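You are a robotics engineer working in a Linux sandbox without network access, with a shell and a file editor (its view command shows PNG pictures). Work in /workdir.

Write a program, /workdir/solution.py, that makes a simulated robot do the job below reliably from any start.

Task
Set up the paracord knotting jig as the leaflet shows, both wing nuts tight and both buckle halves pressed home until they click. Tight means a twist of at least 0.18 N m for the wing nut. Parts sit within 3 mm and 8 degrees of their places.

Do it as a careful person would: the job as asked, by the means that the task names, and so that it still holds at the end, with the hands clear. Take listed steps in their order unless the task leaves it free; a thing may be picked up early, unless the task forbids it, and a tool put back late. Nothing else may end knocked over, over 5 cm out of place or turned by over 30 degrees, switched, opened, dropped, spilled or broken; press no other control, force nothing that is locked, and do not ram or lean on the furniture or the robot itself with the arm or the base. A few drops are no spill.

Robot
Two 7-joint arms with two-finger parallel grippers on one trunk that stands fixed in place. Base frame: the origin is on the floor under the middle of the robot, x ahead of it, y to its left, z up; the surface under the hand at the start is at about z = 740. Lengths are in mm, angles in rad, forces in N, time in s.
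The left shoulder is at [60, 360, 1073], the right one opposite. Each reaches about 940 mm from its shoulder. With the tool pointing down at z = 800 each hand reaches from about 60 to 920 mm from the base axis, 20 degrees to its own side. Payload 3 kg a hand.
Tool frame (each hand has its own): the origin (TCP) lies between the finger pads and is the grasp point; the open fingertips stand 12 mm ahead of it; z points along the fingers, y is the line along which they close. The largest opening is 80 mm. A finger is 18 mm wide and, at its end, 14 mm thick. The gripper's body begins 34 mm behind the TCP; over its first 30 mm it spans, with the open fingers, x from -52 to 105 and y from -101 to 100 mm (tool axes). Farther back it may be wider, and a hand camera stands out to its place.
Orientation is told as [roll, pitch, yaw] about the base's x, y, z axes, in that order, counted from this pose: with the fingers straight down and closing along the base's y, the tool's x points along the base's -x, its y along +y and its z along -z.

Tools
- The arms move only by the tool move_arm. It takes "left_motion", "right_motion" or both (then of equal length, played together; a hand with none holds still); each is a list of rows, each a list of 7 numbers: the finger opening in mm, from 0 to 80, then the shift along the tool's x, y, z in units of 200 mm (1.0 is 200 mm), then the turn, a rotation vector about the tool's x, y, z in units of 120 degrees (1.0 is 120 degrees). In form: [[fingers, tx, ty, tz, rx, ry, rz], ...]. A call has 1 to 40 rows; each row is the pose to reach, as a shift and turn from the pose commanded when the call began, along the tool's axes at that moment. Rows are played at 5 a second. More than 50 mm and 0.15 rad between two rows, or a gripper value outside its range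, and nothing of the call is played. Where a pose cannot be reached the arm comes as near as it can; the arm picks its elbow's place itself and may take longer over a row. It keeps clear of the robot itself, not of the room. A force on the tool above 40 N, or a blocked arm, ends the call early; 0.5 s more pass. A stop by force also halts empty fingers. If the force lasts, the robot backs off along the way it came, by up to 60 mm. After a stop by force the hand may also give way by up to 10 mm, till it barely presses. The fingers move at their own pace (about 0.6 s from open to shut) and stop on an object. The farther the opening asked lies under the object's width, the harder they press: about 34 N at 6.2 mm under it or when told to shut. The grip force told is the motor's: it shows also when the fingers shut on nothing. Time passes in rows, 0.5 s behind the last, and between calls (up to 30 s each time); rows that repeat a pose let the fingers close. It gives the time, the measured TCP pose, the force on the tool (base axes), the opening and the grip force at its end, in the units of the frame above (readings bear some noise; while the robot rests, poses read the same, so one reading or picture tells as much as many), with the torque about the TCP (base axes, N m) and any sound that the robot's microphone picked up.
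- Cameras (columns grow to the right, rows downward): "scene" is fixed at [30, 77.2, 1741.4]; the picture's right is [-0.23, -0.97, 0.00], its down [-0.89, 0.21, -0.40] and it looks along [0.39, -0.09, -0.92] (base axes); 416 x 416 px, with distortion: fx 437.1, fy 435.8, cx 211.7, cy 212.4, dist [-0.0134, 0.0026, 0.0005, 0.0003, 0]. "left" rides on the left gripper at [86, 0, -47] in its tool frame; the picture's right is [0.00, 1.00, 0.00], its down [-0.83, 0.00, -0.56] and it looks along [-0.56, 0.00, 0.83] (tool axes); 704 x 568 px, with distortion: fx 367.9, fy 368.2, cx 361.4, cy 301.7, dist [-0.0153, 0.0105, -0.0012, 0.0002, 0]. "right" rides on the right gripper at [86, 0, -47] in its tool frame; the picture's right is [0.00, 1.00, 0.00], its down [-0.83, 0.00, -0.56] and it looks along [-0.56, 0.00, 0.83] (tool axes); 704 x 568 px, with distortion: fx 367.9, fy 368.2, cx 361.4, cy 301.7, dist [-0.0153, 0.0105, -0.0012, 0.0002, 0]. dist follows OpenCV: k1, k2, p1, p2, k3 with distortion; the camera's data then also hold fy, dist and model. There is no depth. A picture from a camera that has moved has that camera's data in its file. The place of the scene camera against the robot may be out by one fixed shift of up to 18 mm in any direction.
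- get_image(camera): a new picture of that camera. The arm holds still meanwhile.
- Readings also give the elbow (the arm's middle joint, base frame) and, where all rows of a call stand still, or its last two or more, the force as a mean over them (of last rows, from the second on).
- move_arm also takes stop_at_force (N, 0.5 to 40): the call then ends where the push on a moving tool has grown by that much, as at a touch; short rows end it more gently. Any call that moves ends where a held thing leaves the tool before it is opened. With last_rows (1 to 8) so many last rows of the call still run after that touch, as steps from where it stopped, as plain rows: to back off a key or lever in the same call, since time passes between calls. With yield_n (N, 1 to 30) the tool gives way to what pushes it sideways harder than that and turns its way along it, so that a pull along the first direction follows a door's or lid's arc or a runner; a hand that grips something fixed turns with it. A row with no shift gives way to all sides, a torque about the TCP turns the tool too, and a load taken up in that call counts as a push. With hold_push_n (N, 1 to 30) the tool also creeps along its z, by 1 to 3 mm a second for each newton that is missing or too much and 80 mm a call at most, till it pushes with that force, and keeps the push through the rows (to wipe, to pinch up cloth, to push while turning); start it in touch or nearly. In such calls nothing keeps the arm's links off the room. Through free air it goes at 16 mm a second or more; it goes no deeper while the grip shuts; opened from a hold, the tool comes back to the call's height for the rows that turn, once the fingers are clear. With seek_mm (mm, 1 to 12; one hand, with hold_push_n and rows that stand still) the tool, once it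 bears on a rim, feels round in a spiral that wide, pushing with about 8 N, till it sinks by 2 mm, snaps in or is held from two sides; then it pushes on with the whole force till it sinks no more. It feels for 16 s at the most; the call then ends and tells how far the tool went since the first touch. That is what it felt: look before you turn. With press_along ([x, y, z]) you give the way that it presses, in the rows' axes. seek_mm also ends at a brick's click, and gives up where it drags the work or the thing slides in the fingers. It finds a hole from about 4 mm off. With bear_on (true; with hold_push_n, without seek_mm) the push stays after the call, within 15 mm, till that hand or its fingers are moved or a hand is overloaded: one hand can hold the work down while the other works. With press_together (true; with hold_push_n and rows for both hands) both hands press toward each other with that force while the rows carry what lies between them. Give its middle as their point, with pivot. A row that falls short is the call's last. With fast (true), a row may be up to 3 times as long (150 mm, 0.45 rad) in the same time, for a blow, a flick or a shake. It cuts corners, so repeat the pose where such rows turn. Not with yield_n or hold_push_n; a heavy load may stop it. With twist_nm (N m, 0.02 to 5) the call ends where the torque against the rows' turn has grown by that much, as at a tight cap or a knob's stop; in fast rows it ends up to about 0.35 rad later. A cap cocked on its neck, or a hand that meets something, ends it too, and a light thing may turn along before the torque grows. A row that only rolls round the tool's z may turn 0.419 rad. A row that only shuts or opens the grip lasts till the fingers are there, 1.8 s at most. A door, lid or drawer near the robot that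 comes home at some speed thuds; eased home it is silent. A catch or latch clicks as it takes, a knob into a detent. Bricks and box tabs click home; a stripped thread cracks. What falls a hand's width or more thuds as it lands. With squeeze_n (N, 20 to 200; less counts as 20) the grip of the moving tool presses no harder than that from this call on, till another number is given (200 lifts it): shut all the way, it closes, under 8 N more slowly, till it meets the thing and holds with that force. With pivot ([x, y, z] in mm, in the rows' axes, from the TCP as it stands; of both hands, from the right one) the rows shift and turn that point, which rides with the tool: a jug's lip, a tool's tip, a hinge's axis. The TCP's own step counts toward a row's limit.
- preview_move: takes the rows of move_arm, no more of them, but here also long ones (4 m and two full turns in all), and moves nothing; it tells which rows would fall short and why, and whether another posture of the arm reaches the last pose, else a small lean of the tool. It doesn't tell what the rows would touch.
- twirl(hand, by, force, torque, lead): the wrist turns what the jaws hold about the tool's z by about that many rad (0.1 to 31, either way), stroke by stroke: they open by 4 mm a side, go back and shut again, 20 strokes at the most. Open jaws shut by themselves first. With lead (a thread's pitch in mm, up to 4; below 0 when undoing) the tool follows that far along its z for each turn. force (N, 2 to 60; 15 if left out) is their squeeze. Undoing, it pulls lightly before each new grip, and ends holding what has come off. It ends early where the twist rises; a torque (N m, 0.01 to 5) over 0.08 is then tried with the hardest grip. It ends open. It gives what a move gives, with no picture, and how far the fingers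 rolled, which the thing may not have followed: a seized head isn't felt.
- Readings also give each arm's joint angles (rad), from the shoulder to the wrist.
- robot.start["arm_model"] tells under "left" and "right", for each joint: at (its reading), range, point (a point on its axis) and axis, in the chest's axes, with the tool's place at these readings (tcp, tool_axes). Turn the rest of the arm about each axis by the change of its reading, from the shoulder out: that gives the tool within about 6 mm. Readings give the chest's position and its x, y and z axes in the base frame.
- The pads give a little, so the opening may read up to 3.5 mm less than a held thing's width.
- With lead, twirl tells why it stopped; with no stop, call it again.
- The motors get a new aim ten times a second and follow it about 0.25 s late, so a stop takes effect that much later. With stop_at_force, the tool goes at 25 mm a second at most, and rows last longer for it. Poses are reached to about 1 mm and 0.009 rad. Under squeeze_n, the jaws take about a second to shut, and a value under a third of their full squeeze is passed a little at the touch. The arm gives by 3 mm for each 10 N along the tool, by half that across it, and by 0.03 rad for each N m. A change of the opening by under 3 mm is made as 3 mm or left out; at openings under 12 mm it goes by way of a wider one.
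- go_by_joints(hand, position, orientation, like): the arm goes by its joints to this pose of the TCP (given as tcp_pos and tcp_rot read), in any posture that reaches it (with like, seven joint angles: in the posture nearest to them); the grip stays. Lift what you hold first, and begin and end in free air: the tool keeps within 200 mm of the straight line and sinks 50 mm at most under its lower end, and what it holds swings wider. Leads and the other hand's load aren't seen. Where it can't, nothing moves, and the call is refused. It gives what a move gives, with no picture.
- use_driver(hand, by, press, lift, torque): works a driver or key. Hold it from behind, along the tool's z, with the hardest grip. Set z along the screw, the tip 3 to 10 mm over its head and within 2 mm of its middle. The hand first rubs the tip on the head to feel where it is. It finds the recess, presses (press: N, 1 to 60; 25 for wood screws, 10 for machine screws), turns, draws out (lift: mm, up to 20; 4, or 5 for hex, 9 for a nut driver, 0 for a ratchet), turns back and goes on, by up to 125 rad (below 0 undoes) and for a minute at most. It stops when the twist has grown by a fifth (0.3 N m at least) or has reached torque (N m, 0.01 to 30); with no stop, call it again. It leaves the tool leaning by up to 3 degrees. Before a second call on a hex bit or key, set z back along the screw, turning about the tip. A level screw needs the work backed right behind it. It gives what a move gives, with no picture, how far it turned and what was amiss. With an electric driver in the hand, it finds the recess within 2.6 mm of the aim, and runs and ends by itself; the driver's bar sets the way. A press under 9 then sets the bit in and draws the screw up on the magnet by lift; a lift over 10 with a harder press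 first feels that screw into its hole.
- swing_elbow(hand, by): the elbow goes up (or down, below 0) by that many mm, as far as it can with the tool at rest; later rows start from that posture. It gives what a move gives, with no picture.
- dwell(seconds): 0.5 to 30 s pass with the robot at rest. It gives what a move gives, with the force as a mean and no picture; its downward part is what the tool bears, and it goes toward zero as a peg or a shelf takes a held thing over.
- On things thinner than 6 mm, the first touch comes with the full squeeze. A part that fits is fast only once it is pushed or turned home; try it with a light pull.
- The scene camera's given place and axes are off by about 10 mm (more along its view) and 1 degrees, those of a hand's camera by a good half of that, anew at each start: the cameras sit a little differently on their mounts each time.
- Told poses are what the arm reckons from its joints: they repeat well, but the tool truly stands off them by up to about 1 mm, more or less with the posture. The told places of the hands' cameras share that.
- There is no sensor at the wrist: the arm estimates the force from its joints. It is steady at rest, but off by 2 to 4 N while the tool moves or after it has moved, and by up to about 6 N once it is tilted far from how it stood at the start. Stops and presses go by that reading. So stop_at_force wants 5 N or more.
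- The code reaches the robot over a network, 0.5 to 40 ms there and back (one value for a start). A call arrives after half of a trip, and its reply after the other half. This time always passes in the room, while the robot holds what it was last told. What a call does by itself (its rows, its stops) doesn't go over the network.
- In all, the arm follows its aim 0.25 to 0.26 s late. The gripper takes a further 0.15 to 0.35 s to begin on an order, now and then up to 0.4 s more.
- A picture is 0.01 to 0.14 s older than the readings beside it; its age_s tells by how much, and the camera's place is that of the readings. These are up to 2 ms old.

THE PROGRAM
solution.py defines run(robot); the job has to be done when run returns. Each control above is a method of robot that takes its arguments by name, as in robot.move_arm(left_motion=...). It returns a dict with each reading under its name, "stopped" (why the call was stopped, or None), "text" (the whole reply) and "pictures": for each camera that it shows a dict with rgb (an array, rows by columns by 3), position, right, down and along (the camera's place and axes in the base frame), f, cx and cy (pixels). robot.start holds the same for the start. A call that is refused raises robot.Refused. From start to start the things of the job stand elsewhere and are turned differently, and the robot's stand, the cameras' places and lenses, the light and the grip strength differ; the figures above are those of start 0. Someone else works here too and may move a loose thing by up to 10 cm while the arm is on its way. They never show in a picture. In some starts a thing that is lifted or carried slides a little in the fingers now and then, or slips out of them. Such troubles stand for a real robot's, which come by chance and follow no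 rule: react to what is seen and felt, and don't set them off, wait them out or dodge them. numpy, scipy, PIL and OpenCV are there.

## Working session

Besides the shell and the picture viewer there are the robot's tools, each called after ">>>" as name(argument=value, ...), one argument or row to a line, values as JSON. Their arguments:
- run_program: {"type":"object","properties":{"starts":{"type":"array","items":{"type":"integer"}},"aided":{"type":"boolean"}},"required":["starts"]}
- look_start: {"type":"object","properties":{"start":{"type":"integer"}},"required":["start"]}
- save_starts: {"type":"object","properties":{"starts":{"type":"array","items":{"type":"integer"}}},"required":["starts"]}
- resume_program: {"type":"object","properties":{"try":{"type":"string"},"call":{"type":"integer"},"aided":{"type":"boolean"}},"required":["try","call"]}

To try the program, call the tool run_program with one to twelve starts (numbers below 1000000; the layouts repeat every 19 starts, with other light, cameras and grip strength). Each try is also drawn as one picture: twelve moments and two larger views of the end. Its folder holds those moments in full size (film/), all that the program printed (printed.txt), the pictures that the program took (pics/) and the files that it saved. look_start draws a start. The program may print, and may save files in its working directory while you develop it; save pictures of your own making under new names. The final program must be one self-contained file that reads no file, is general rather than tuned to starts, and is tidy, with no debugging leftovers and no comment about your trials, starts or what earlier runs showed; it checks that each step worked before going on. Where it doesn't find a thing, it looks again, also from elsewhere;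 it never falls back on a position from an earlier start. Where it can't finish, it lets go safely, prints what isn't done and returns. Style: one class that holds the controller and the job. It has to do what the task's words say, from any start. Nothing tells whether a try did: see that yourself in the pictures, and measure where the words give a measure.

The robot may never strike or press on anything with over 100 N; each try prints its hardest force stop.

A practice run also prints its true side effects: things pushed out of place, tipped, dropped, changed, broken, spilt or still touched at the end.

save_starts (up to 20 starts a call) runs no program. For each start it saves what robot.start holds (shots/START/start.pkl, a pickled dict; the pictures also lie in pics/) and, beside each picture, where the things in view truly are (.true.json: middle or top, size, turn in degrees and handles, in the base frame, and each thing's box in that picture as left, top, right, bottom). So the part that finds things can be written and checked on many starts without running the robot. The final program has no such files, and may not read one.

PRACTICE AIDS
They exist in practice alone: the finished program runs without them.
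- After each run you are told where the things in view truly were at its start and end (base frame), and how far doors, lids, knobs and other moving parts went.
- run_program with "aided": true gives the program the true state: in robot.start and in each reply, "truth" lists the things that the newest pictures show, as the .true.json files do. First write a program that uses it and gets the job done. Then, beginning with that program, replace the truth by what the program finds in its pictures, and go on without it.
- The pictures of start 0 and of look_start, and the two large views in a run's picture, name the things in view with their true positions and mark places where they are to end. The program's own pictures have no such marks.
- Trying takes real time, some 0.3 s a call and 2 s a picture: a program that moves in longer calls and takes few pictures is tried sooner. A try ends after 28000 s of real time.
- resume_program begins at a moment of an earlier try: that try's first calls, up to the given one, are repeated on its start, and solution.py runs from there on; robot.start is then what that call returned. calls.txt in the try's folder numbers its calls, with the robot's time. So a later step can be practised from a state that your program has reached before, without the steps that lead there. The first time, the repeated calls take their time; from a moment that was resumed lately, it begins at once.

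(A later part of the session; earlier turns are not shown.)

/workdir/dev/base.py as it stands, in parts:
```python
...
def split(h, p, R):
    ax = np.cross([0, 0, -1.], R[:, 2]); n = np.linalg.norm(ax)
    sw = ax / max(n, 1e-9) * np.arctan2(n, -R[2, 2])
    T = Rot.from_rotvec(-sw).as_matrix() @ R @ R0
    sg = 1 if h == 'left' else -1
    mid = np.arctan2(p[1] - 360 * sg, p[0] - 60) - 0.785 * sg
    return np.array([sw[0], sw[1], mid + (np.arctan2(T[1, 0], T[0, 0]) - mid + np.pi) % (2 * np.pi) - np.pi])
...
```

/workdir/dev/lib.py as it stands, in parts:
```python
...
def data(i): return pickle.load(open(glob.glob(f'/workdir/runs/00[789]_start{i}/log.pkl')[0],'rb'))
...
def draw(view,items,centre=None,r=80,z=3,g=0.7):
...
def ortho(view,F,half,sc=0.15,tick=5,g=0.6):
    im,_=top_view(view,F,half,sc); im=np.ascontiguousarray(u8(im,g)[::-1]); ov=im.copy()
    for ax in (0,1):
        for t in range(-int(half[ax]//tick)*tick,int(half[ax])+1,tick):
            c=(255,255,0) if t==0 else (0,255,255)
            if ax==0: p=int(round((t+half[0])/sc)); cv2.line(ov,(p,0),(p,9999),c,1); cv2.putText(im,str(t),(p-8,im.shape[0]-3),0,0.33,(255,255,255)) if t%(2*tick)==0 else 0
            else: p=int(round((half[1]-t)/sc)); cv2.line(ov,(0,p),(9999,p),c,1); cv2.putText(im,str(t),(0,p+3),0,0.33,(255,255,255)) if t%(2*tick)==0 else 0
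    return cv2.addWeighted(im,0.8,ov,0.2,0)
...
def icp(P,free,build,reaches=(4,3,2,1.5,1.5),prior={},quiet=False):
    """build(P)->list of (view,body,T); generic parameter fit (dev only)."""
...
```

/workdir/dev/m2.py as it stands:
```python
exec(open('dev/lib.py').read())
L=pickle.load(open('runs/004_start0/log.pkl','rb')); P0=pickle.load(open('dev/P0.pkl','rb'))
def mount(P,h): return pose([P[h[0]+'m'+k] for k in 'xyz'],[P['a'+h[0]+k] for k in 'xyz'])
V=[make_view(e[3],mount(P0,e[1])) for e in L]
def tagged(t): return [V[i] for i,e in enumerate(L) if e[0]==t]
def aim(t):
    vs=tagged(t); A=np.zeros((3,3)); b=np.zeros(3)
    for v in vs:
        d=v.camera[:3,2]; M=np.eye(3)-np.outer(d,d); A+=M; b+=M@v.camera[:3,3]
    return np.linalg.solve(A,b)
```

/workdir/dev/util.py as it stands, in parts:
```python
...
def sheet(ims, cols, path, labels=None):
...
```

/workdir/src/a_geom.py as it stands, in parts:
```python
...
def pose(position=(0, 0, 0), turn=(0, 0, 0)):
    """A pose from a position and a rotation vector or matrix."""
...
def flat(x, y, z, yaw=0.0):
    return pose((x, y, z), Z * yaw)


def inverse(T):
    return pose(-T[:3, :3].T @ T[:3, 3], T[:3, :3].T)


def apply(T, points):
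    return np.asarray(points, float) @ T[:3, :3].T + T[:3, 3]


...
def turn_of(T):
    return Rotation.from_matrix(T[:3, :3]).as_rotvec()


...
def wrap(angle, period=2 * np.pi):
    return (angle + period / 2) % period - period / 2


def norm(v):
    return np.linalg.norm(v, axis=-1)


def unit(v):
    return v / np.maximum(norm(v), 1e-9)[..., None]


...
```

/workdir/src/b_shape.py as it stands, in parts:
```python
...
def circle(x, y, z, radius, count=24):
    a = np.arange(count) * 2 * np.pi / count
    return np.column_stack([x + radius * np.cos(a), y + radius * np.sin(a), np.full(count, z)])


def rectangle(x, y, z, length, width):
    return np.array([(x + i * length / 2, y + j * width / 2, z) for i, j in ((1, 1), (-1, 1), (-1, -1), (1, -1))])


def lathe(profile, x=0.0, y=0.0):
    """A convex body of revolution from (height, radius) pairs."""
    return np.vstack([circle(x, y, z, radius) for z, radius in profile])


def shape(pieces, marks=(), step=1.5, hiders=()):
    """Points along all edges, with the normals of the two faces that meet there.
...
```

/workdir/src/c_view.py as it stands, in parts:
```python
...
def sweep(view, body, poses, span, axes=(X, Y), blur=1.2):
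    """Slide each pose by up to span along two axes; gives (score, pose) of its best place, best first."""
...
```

View /workdir/dev/v/a.png

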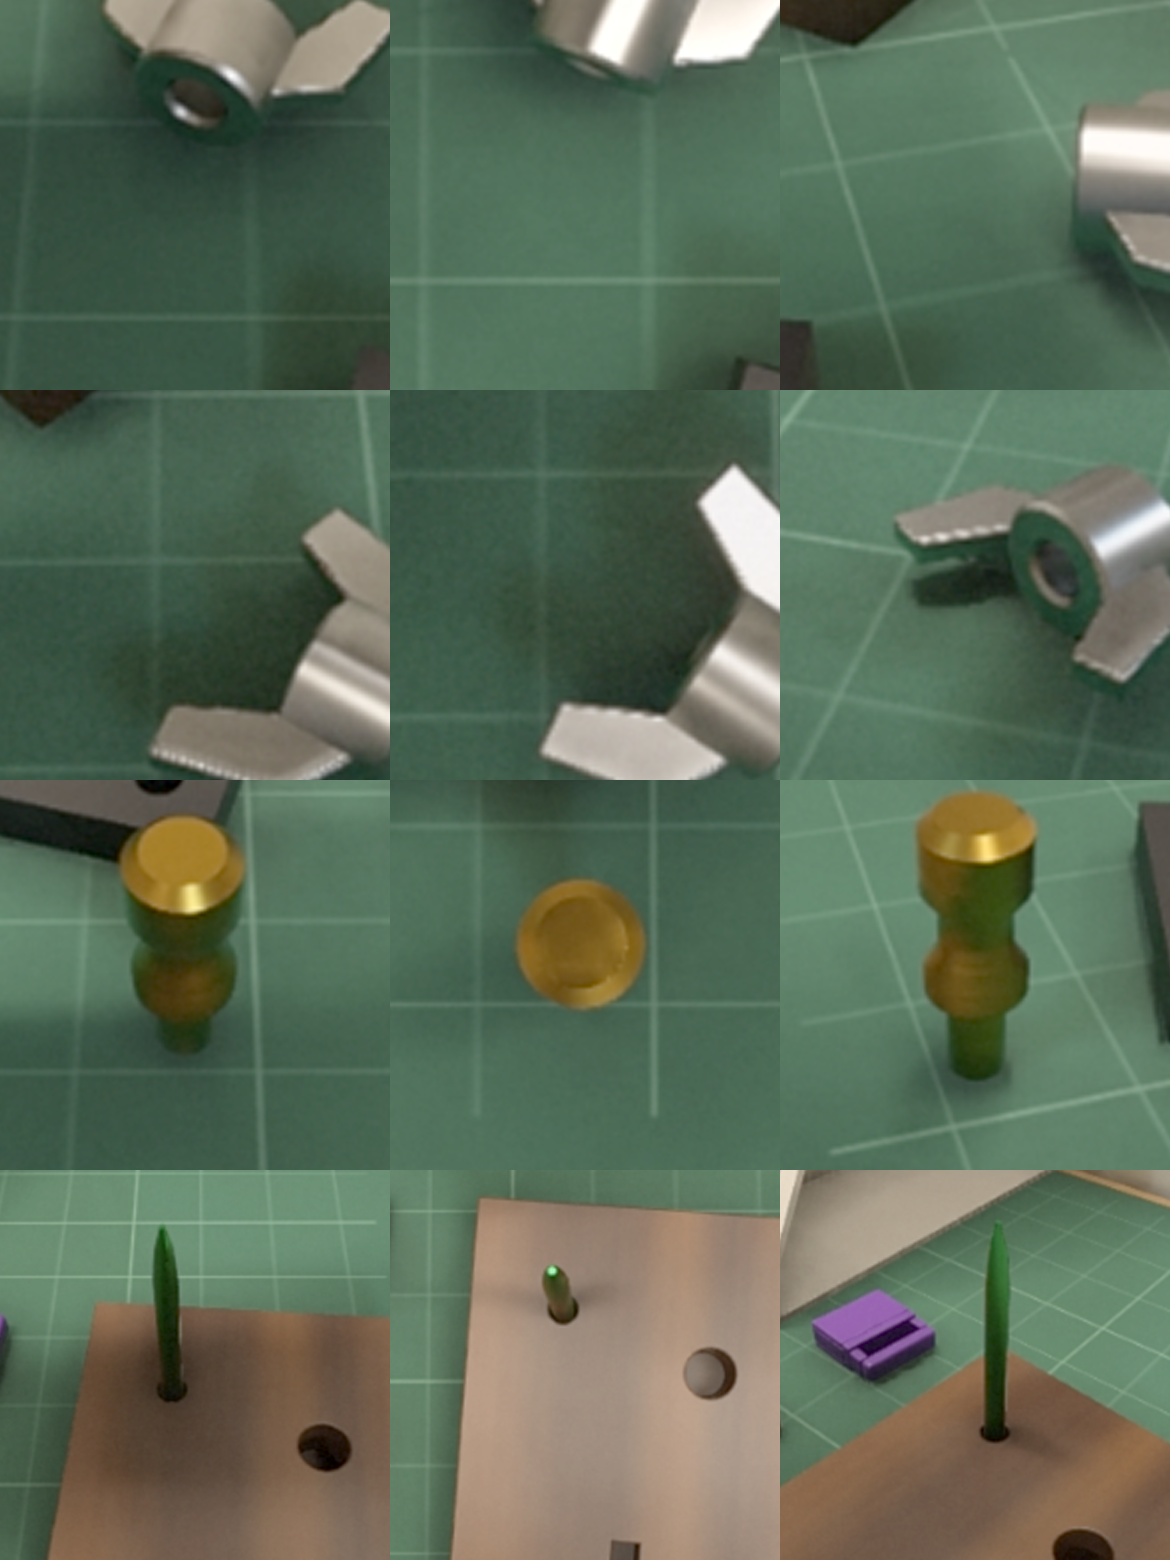

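```bash
cd /workdir && python -c "
exec(open('dev/m2.py').read())
from collections import defaultdict
S=defaultdict(set)
for i in range(19):
    for e in data(i):
        tr=e[4]
        for t in (tr['things'] if isinstance(tr,dict) else tr or []):
            S[t['name']].add((tuple(t['size']),tuple(t['foot_top_z']),t['tilt']))
for k,v in S.items(): print(k,sorted(v)[:9])
for e in data(0):
    for t in (e[4]['things'] if isinstance(e[4],dict) else e[4] or []):
        if any(w in t['name'] for w in ('nut','buckle','fid')): print(t)
" | cut -c1-420 | uniq | head -40
```

```text
jig board [((400.0, 110.0, 64.0), (740.0, 804.0), 0)]
red end block [((88.0, 40.0, 46.0), (740.0, 786.0), 0)]
nylon collar [((22.0, 22.0, 9.0), (740.0, 749.0), 0)]
blue end block [((88.0, 40.0, 48.0), (740.0, 788.0), 0)]
rod block [((56.0, 56.0, 36.0), (740.0, 776.0), 0)]
knotting rod [((10.0, 10.0, 95.0), (745.0, 840.0), 0)]
cord peg [((14.0, 14.0, 40.0), (737.0, 757.0), 89), ((14.0, 14.0, 40.0), (740.0, 780.0), 0), ((14.0, 14.0, 40.0), (745.0, 785.0), 0)]
core ball [((29.0, 29.0, 29.0), (731.0, 778.0), 119), ((29.0, 29.0, 29.0), (732.0, 777.0), 53), ((29.0, 29.0, 29.0), (733.0, 776.0), 71), ((29.0, 29.0, 29.0), (740.0, 769.0), 0), ((29.0, 29.0, 29.0), (760.0, 789.0), 0)]
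rod spacer [((50.0, 50.0, 10.0), (740.0, 750.0), 0)]
lacing fid [((6.0, 6.0, 79.0), (745.0, 824.0), 0)]
pronged buckle [((11.0, 30.0, 38.0), (740.0, 751.0), 90)]
```

```bash
cd /workdir && grep -h -o -E "(wing nut|[a-z]+ buckle)[^;]*" runs/004_start0/printed.txt | head; grep -l -r "wing nut" runs/*/pics/*.true.json shots/*/pics/*.true.json 2>/dev/null | head -3; ls runs/004_start0/pics | head -5; python -c "
exec(open('dev/m2.py').read())
a=ortho(tagged('nut')[1],flat(470,-72,747.5,-0.3),(22,28),0.09)
b=ortho(tagged('nut2')[1],flat(382,-6,747.5,0.9),(22,28),0.09)
c=ortho(tagged('purple')[1],flat(645,-291,751,-0.1),(22,28),0.09)
d=ortho(tagged('orange')[1],flat(594,-277,751,-0.15),(28,28),0.09)
v=tagged('peg')[2]; p=np.array([343.,-117,760]); 
n=v.camera[:3,3]-p; n[2]=0; n=unit(n); e=ortho(v,pose(p,np.column_stack([np.cross(Z,n),Z,n])),(16,28),0.09)
v=tagged('fid')[2]; p=np.array([627.,-352,795]); 
n=v.camera[:3,3]-p; n[2]=0; n=unit(n); f=ortho(v,pose(p,np.column_stack([np.cross(Z,n),Z,n])),(24,42),0.135)
sheet([a,b,c,d,e,f],3,'dev/v/a.png')
"
```

```text
000_left.json
000_left.png
000_right.json
000_right.png
000_scene.json
```

View /workdir/dev/v/a.png

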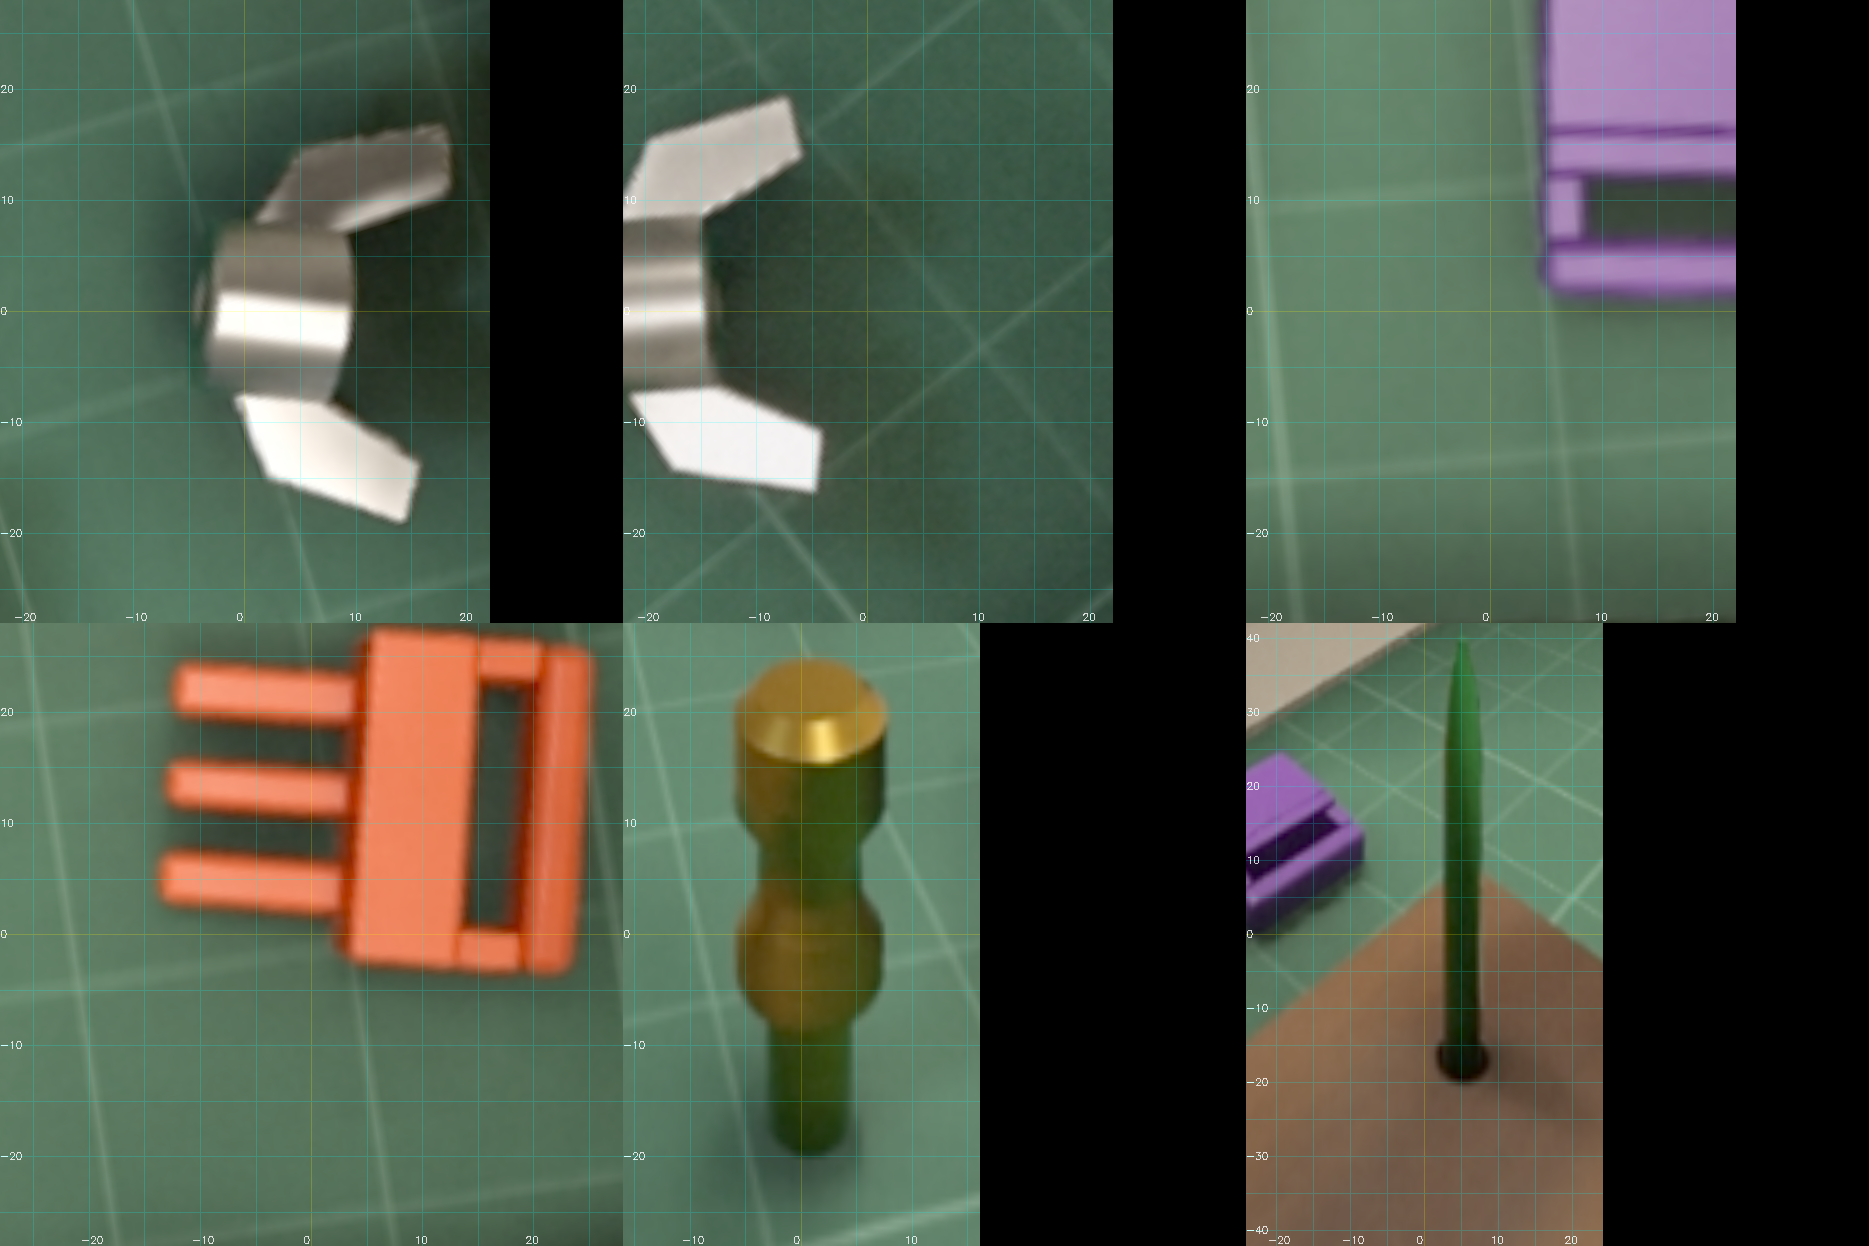

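```bash
cd /workdir && cat > dev/m3.py <<'E'
exec(open('dev/m2.py').read())
def sym(a): return (-a,a)
def prongs(x,z0,z1,P): return [box((x-P['pt'],x+P['pt']),(k*P['ps']-w,k*P['ps']+w),(z0,z1)) for k,w in ((-1,P['pw']),(0,P['pm']),(1,P['pw']))]
def blue(P): return shape([box(sym(P['L']),sym(P['W']),(0,P['H'])),box((P['mx']-P['bt'],P['mx']+P['bt']),sym(P['bw']),(P['H'],P['bh']))]+prongs(P['mx'],P['bh'],P['top'],P),[circle(P[k],0,P['H'],P['hr']) for k in ('h0','h1')],1)
def red(P): return shape([box(sym(P['L']),sym(P['W']),(0,P['H'])),box((P['mx']-P['bt'],P['mx']+P['bt']),sym(P['bw']),(P['H'],P['top']))],[circle(P[k],0,P['H'],P['hr']) for k in ('h0','h1')]+[rectangle(P['mx'],0,P['top'],P['st'],P['sw'])],1)
def loop(P): return [box(sym(P['lt']),(s*P['li'],s*P['W']),(P['b1'],P['l1'])) for s in (1,-1)]+[box(sym(P['tt']),sym(P['W']),(P['l1'],P['top']))]
def orange(P): return shape([box(sym(P['T']),sym(P['W']),(P['b0'],P['b1']))]+prongs(0,0,P['b0'],P)+loop(P),[],1)
def purple(P): return shape([box(sym(P['T']),sym(P['W']),(0,P['b1']))]+loop(P),[],1)
def nut(P):
    w=[(P['r']-.5,P['z0']),(P['r1'],P['z1']),(P['r2'],P['z2']),(P['r3'],P['z3']),(P['r']-.5,P['z4'])]
    return shape([lathe([(0,P['r']),(P['h'],P['r'])])]+[np.array([(t,s*r,z) for r,z in w for t in sym(P['t'])]) for s in (1,-1)],[],1)
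def peg(P): return shape([lathe([(0,P['r0']),(P['z0'],P['r0'])]),lathe([(P['z0'],P['r']),(P['z1'],P['r']),(P['z2'],P['rw'])]),lathe([(P['z2'],P['rw']),(P['z3'],P['rw'])]),lathe([(P['z3'],P['rw']),(P['z4'],P['r']),(P['z5'],P['r']),(P['top'],P['rt'])])],[],1)
def block(P): return shape([box(sym(P['L']),sym(P['L']),(0,P['H']))],[circle(i*P['s'],j*P['s'],P['H'],P['hr']) for i in (1,-1) for j in (1,-1)]+([circle(0,0,P['H'],P['cr'])] if 'cr' in P else []),1)
def collar(P): return shape([lathe([(0,P['r']),(P['H'],P['r'])])],[circle(0,0,P['H'],P['hr'])],1)
def ball(P): return shape([lathe([(P['r']*(1-np.cos(a)),P['r']*np.sin(a)+1e-3) for a in np.linspace(0,np.pi,13)])],[],1)
def fid(P): return shape([lathe([(15,P['r']),(P['z1'],P['r']),(P['top'],P['rt'])])],[],1)
def rod(P): return shape([lathe([(15,P['r']),(P['z1'],P['r'])]),lathe([(P['z1'],P['rt']),(P['top'],P['rt'])])],[],1)
def T_up(P): return flat(P['x'],P['y'],P['z'],P['ay'])
def T_side(P): return flat(P['x'],P['y'],P['z'],P['ay'])@pose(turn=Y*(np.pi/2+P.get('ap',0)))@pose(turn=Z*P.get('ar',0))
jobs={
'blue':(blue,T_up,['blue'],dict(x=413,y=-186,z=740,ay=.07,L=44,W=20,H=26,mx=37,bt=5,bw=15,bh=30,top=48,pt=2.5,ps=9,pw=2.2,pm=2,h0=0,h1=-30,hr=3.6)),
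'red':(red,T_up,['red'],dict(x=354,y=149,z=740,ay=.70,L=44,W=20,H=26,mx=37,bt=5.5,bw=15,top=46,st=6,sw=23,h0=0,h1=-30,hr=3.6)),
'orange':(orange,T_side,['orange','purple'],dict(x=583.5,y=-261.5,z=745.5,ay=-.2,T=5.5,W=15,b0=17,b1=28,l1=33.5,top=38,lt=4,li=11.5,tt=4,pt=2.5,ps=9,pw=2.2,pm=2)),
'purple':(purple,T_side,['purple','orange'],dict(x=667,y=-260,z=745.5,ay=-1.67,T=5.5,W=15,b1=23,l1=29,top=33,lt=4,li=11.5,tt=4)),
'nut':(nut,T_side,['nut'],dict(x=466.5,y=-70.6,z=747.5,ay=-.39,ap=0,ar=0,r=7.5,h=11,t=1.5,z0=3,r1=14.8,z1=6.5,r2=17.5,z2=19.5,r3=12.5,z3=20.5,z4=11)),
'nut2':(nut,T_side,['nut2'],dict(x=367,y=-26,z=747.5,ay=.98,ap=0,ar=0,r=7.5,h=11,t=1.5,z0=3,r1=14.8,z1=6.5,r2=17.5,z2=19.5,r3=12.5,z3=20.5,z4=11)),
'peg':(peg,T_up,['peg','spacer'],dict(x=345,y=-116,z=740,ay=0,r0=4,z0=14,r=7,z1=19,z2=22,rw=4.6,z3=28,z4=31,z5=38,top=40,rt=5)),
'block':(block,T_up,['block'],dict(x=450,y=14,z=740,ay=-2.37,L=28,H=36,s=15,hr=5.4,cr=6)),
'spacer':(block,T_up,['spacer'],dict(x=403,y=-102,z=740,ay=-.28,L=25,H=10,s=15,hr=3.6)),
'collar':(collar,T_up,['collar'],dict(x=442,y=92,z=740,ay=0,r=11,H=9,hr=3.5)),
'ball':(ball,T_up,['ball'],dict(x=352,y=-338,z=740,ay=0,r=14.5)),
'fid':(fid,T_up,['fid'],dict(x=629,y=-347,z=745,ay=0,r=3,z1=65,top=79,rt=.6)),
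'rod':(rod,T_up,['rod'],dict(x=535,y=303,z=745,ay=0,r=5,z1=86,top=95,rt=3)),
}
ims=[]
for name in sys.argv[1:]:
    f,Tf,tags,P=jobs[name]; vs=[v for t in tags for v in tagged(t)]
    # coarse
    b=f(P); r=sweep(vs[1],b,[Tf(dict(P,ay=P['ay']+d)) for d in np.arange(-.3,.31,.05)] if name not in('peg','collar','ball','fid','rod') else [Tf(P)],14)
    T=r[0][1]; P['x'],P['y']=T[:2,3]
    if name not in('peg','collar','ball','fid','rod'): P['ay']+=wrap(turn_of(T@inverse(Tf(P)))[2])
    build=lambda P:[(v,b,Tf(P)) for b in [f(P)] for v in vs]
    P=icp(P,['x','y','ay'],build,(5,3),quiet=True)
    print(name,end=' '); P=icp(P,[k for k in P if k!='z'],build,(4,3,2,2,1.5),prior={k:1.5 for k in P if k[0]!='a'})
    b=f(P); c=apply(Tf(P),b.points.mean(0)); s=np.ptp(b.points,axis=0).max()
    ims+=[draw(v,[(b,Tf(P))],c,r=(rr:=int(.72*s*368/norm(c-v.camera[:3,3]))),z=190/rr,g=0.55) for v in vs[:3]]
sheet(ims,3,'dev/v/a.png')
E
python dev/m3.py blue red orange purple
```

```text
blue rms 0.347 trust 0.32 x=411.73±0.06 y=-185.84±0.03 ay=0.0654 L=43.45±0.06 W=19.79±0.03 H=27.59±0.05 mx=38.21±0.13 bt=6.35±0.13 bw=15.29±0.12 bh=29.13±0.18 top=48.07±0.20 pt=1.79±0.11 ps=9.09±0.05 pw=2.21±0.05 pm=1.97±0.07 h0=1.86±0.14 h1=-27.91±0.12 hr=3.58±0.05
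red rms 0.346 trust 0.42 x=351.08±0.07 y=146.13±0.06 ay=0.6896 L=43.94±0.09 W=20.26±0.02 H=24.73±0.06 mx=38.51±0.10 bt=5.20±0.05 bw=15.01±0.06 top=44.79±0.06 st=6.33±0.11 sw=23.50±0.21 h0=0.27±0.24 h1=-30.27±0.23 hr=3.27±0.16
orange rms 0.475 trust 0.38 x=584.11±0.07 y=-260.81±0.04 ay=-0.2274 T=4.99±0.09 W=14.78±0.05 b0=16.87±0.09 b1=26.56±0.10 l1=32.88±0.10 top=37.61±0.12 lt=4.64±0.13 li=11.79±0.09 tt=2.69±0.11 pt=2.93±0.06 ps=8.79±0.04 pw=1.83±0.04 pm=1.73±0.05
purple rms 0.454 trust 0.36 x=668.47±0.06 y=-257.83±0.07 ay=-1.6798 T=5.22±0.07 W=14.94±0.05 b1=22.25±0.10 l1=28.32±0.10 top=33.02±0.10 lt=3.77±0.10 li=11.58±0.12 tt=4.51±0.12
```

View /workdir/dev/v/a.png

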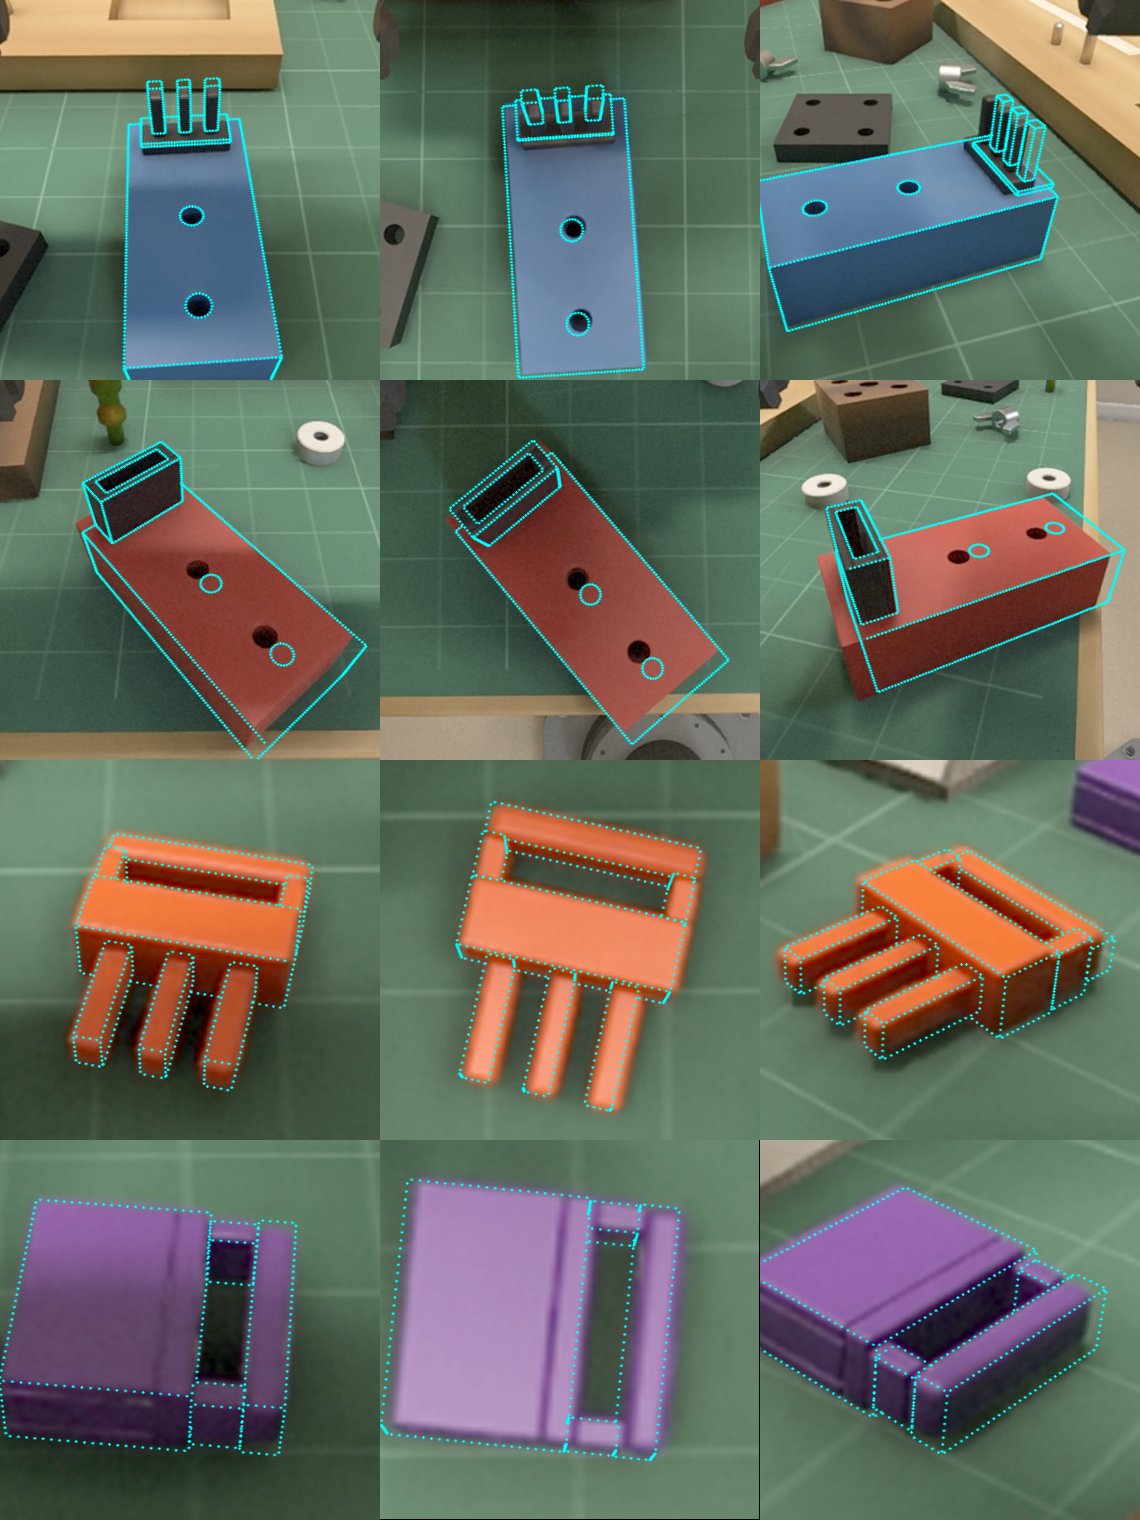

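```bash
cd /workdir && sed -i 's/mx=37/mx=34/g; s/ay=.07,L=44,W=20,H=26/ay=.07,L=44,W=20,H=26/' dev/m3.py && python dev/m3.py blue red nut nut2 && cp dev/v/a.png dev/v/b.png && python dev/m3.py peg block spacer collar ball fid rod
```

```text
blue rms 0.348 trust 0.36 x=411.73±0.05 y=-185.79±0.03 ay=0.0669 L=43.46±0.05 W=19.80±0.03 H=27.53±0.05 mx=34.03±0.08 bt=5.91±0.08 bw=14.94±0.10 bh=30.23±0.14 top=46.97±0.12 pt=3.30±0.07 ps=8.79±0.05 pw=2.04±0.05 pm=1.90±0.07 h0=1.90±0.13 h1=-27.90±0.11 hr=3.58±0.05
red rms 0.342 trust 0.52 x=354.81±0.05 y=149.18±0.04 ay=0.6894 L=44.38±0.07 W=20.26±0.02 H=24.70±0.05 mx=33.78±0.08 bt=5.21±0.05 bw=15.01±0.06 top=44.71±0.06 st=6.32±0.10 sw=23.51±0.22 h0=2.10±0.11 h1=-28.26±0.11 hr=3.69±0.05
nut rms 0.431 trust 0.33 x=467.55±0.13 y=-70.10±0.13 ay=-0.4207 ap=-0.1094 ar=0.0274 r=6.91±0.13 h=11.38±0.17 t=1.33±0.12 z0=2.30±0.25 r1=14.87±0.22 z1=6.62±0.27 r2=17.48±0.16 z2=18.29±0.33 r3=12.46±0.25 z3=19.39±0.34 z4=8.74±0.50
nut2 rms 0.424 trust 0.41 x=366.54±0.10 y=-25.91±0.12 ay=0.9761 ap=-0.0307 ar=0.0189 r=6.83±0.11 h=11.50±0.15 t=0.19±0.10 z0=2.51±0.22 r1=14.94±0.19 z1=6.85±0.23 r2=18.01±0.15 z2=19.41±0.22 r3=12.60±0.18 z3=20.62±0.23 z4=9.12±0.42
peg rms 0.542 trust 0.24 x=345.07±0.03 y=-116.79±0.04 ay=0.0668 r0=3.13±0.10 z0=15.81±0.21 r=7.17±0.04 z1=20.35±0.23 z2=21.43±0.32 rw=4.06±0.13 z3=27.50±0.53 z4=29.68±0.18 z5=37.35±0.20 top=41.48±0.12 rt=4.85±0.08
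block rms 0.415 trust 0.4 x=450.05±0.04 y=13.04±0.03 ay=-2.3750 L=27.74±0.03 H=36.57±0.05 s=14.51±0.03 hr=5.44±0.03 cr=6.06±0.06
spacer rms 0.565 trust 0.25 x=403.05±0.06 y=-103.08±0.04 ay=-0.2897 L=24.83±0.04 H=11.28±0.08 s=14.43±0.05 hr=3.79±0.05
collar rms 0.538 trust 0.32 x=442.71±0.07 y=91.47±0.07 ay=0.0127 r=10.90±0.05 H=8.83±0.13 hr=3.44±0.09
ball rms 0.568 trust 0.31 x=352.47±0.07 y=-337.18±0.07 ay=0.0396 r=14.44±0.04
fid rms 0.335 trust 0.56 x=643.89±0.12 y=-345.34±0.06 ay=-0.0070 r=2.86±0.05 z1=65.46±0.98 top=79.60±0.40 rt=1.14±0.15
rod rms 0.356 trust 0.42 x=536.61±0.05 y=303.58±0.06 ay=0.0163 r=5.01±0.04 z1=83.34±0.32 top=92.21±0.22 rt=3.04±0.08
```

View /workdir/dev/v/b.png

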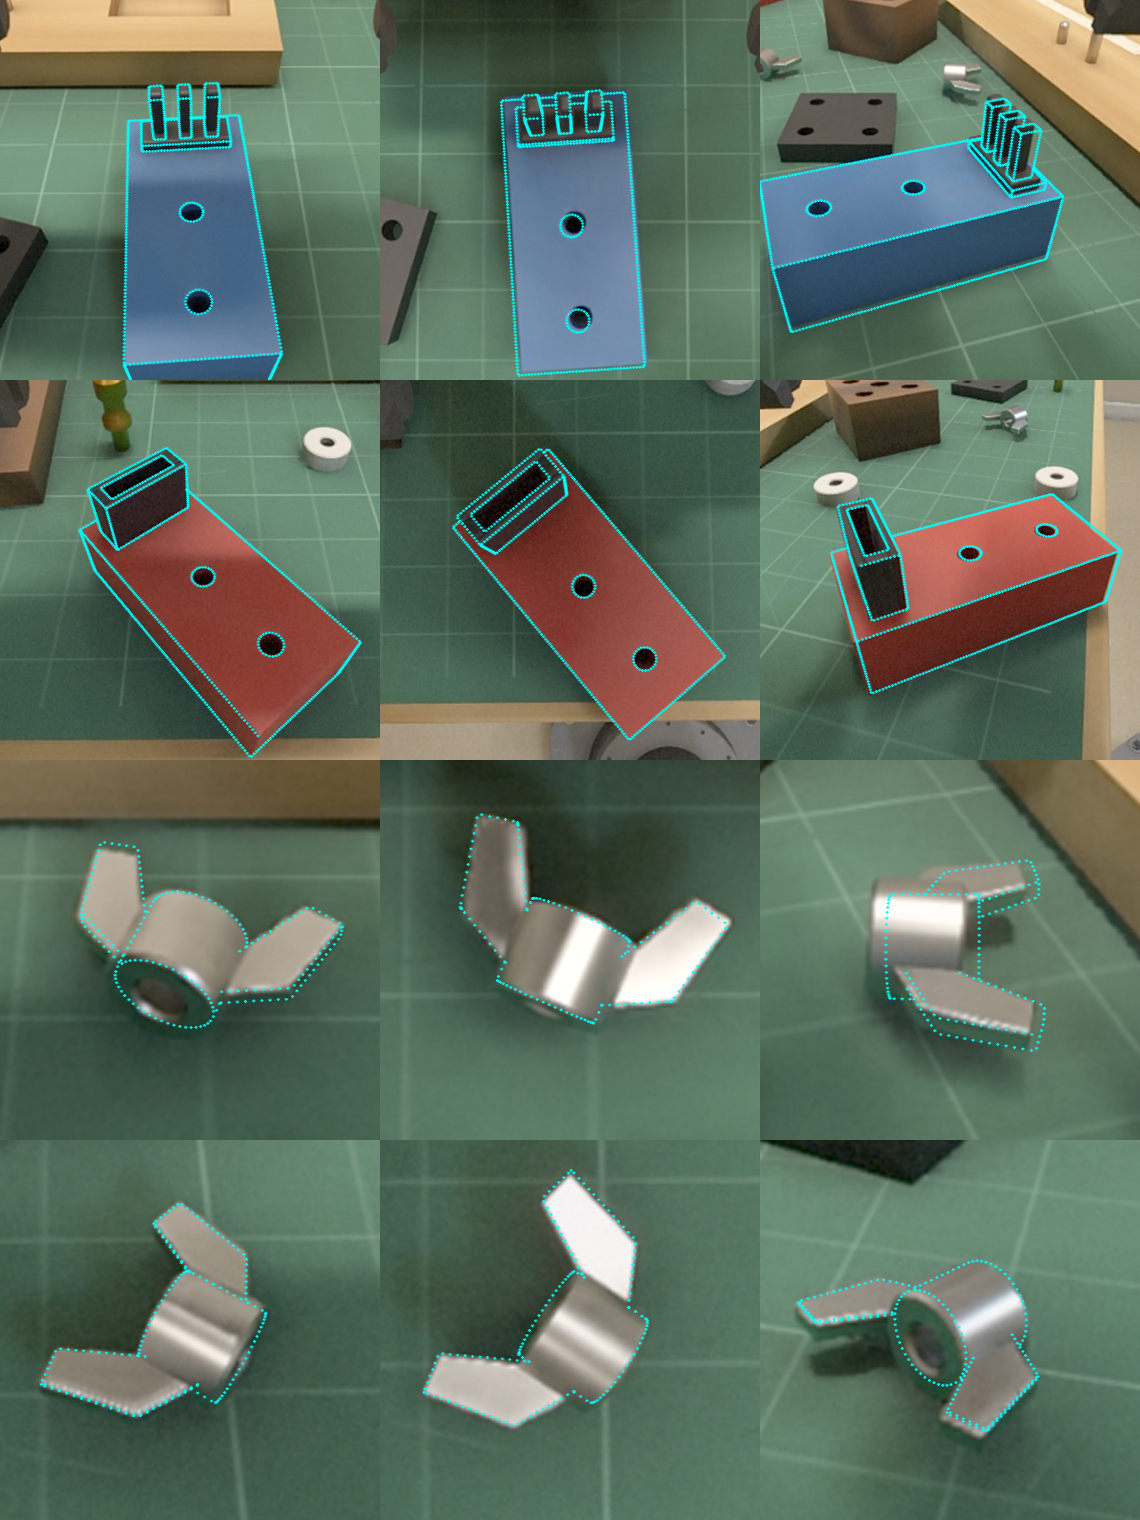

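View /workdir/dev/v/a.png

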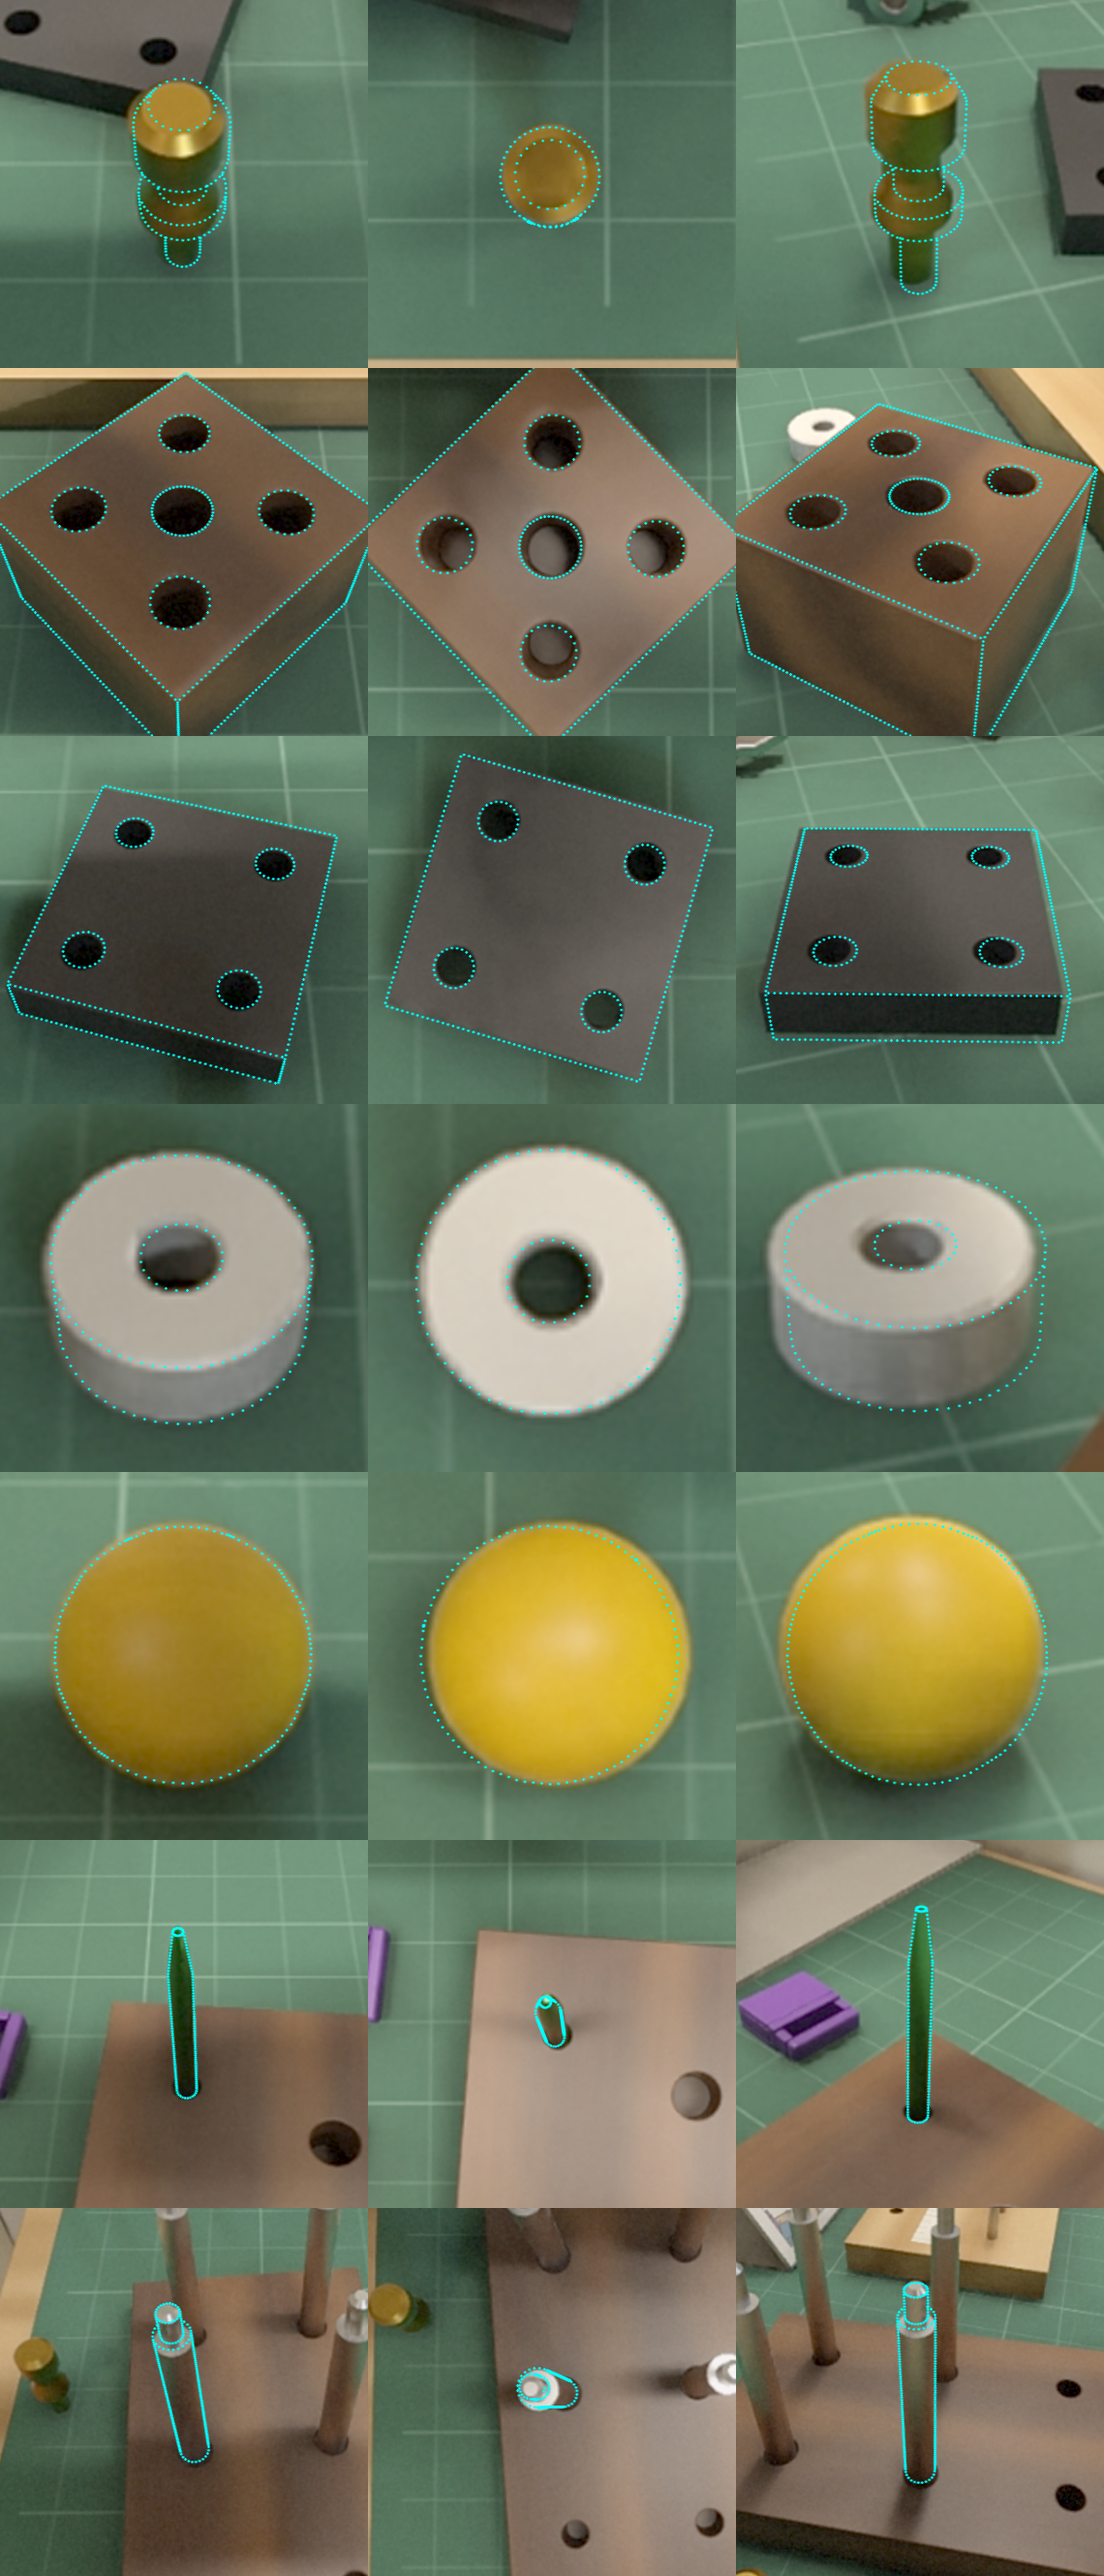

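```bash
cd /workdir && cat > dev/m4.py <<'E'
exec(open('dev/m1.py').read().split("if __name__")[0])
P=pickle.load(open('dev/P0.pkl','rb'))
S=pickle.load(open('shots/0/start.pkl','rb')); AM=S['arm_model']
print({k:(v if k!='joints' else v[:2]) for k,v in AM['right'].items()} if isinstance(AM['right'],dict) else AM['right'][:2])
E
python dev/m4.py | cut -c1-1500
```

```text
{'name': 'jig board', 'centre': [560.0, -25.0, 772.0], 'size': [400.0, 110.0, 64.0], 'yaw': -90.0, 'tilt': 0, 'foot_top_z': [740.0, 804.0], 'box': [114, 142, 279, 214]}
{'at': [0.18099, 0.0452, 0.08011, 2.01236, -0.0082, 1.08385, 0.26354], 'range': [[-2.86234, 2.86234], [-1.72788, 1.72788], [-2.86234, 2.86234], [0.10472, 3.03687], [-2.86234, 2.86234], [-0.57596, 3.12414], [-3.64774, 2.07694]], 'point': [[60.0, -360.0, 0.0], [60.0, -360.0, 0.0], [74.0, -357.4, 315.7], [153.7, -336.2, 312.0], [518.8, -238.2, 205.3], [518.8, -238.2, 205.3], [603.8, -215.6, 98.3]], 'axis': [[0.0, 0.0, 1.0], [-0.18, 0.9837, 0.0], [0.0444, 0.0081, 0.999], [-0.258, 0.9661, 0.0036], [0.8536, 0.2297, -0.4676], [-0.2617, 0.9651, -0.0036], [0.0013, -0.0034, -1.0]], 'slides': [False, False, False, False, False, False, False], 'tcp': [604.0, -215.9, -1.7], 'tool_axes': [[-1.0, -0.0013, -0.0013], [-0.0013, 1.0, -0.0034], [0.0013, -0.0034, -1.0]]}
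```

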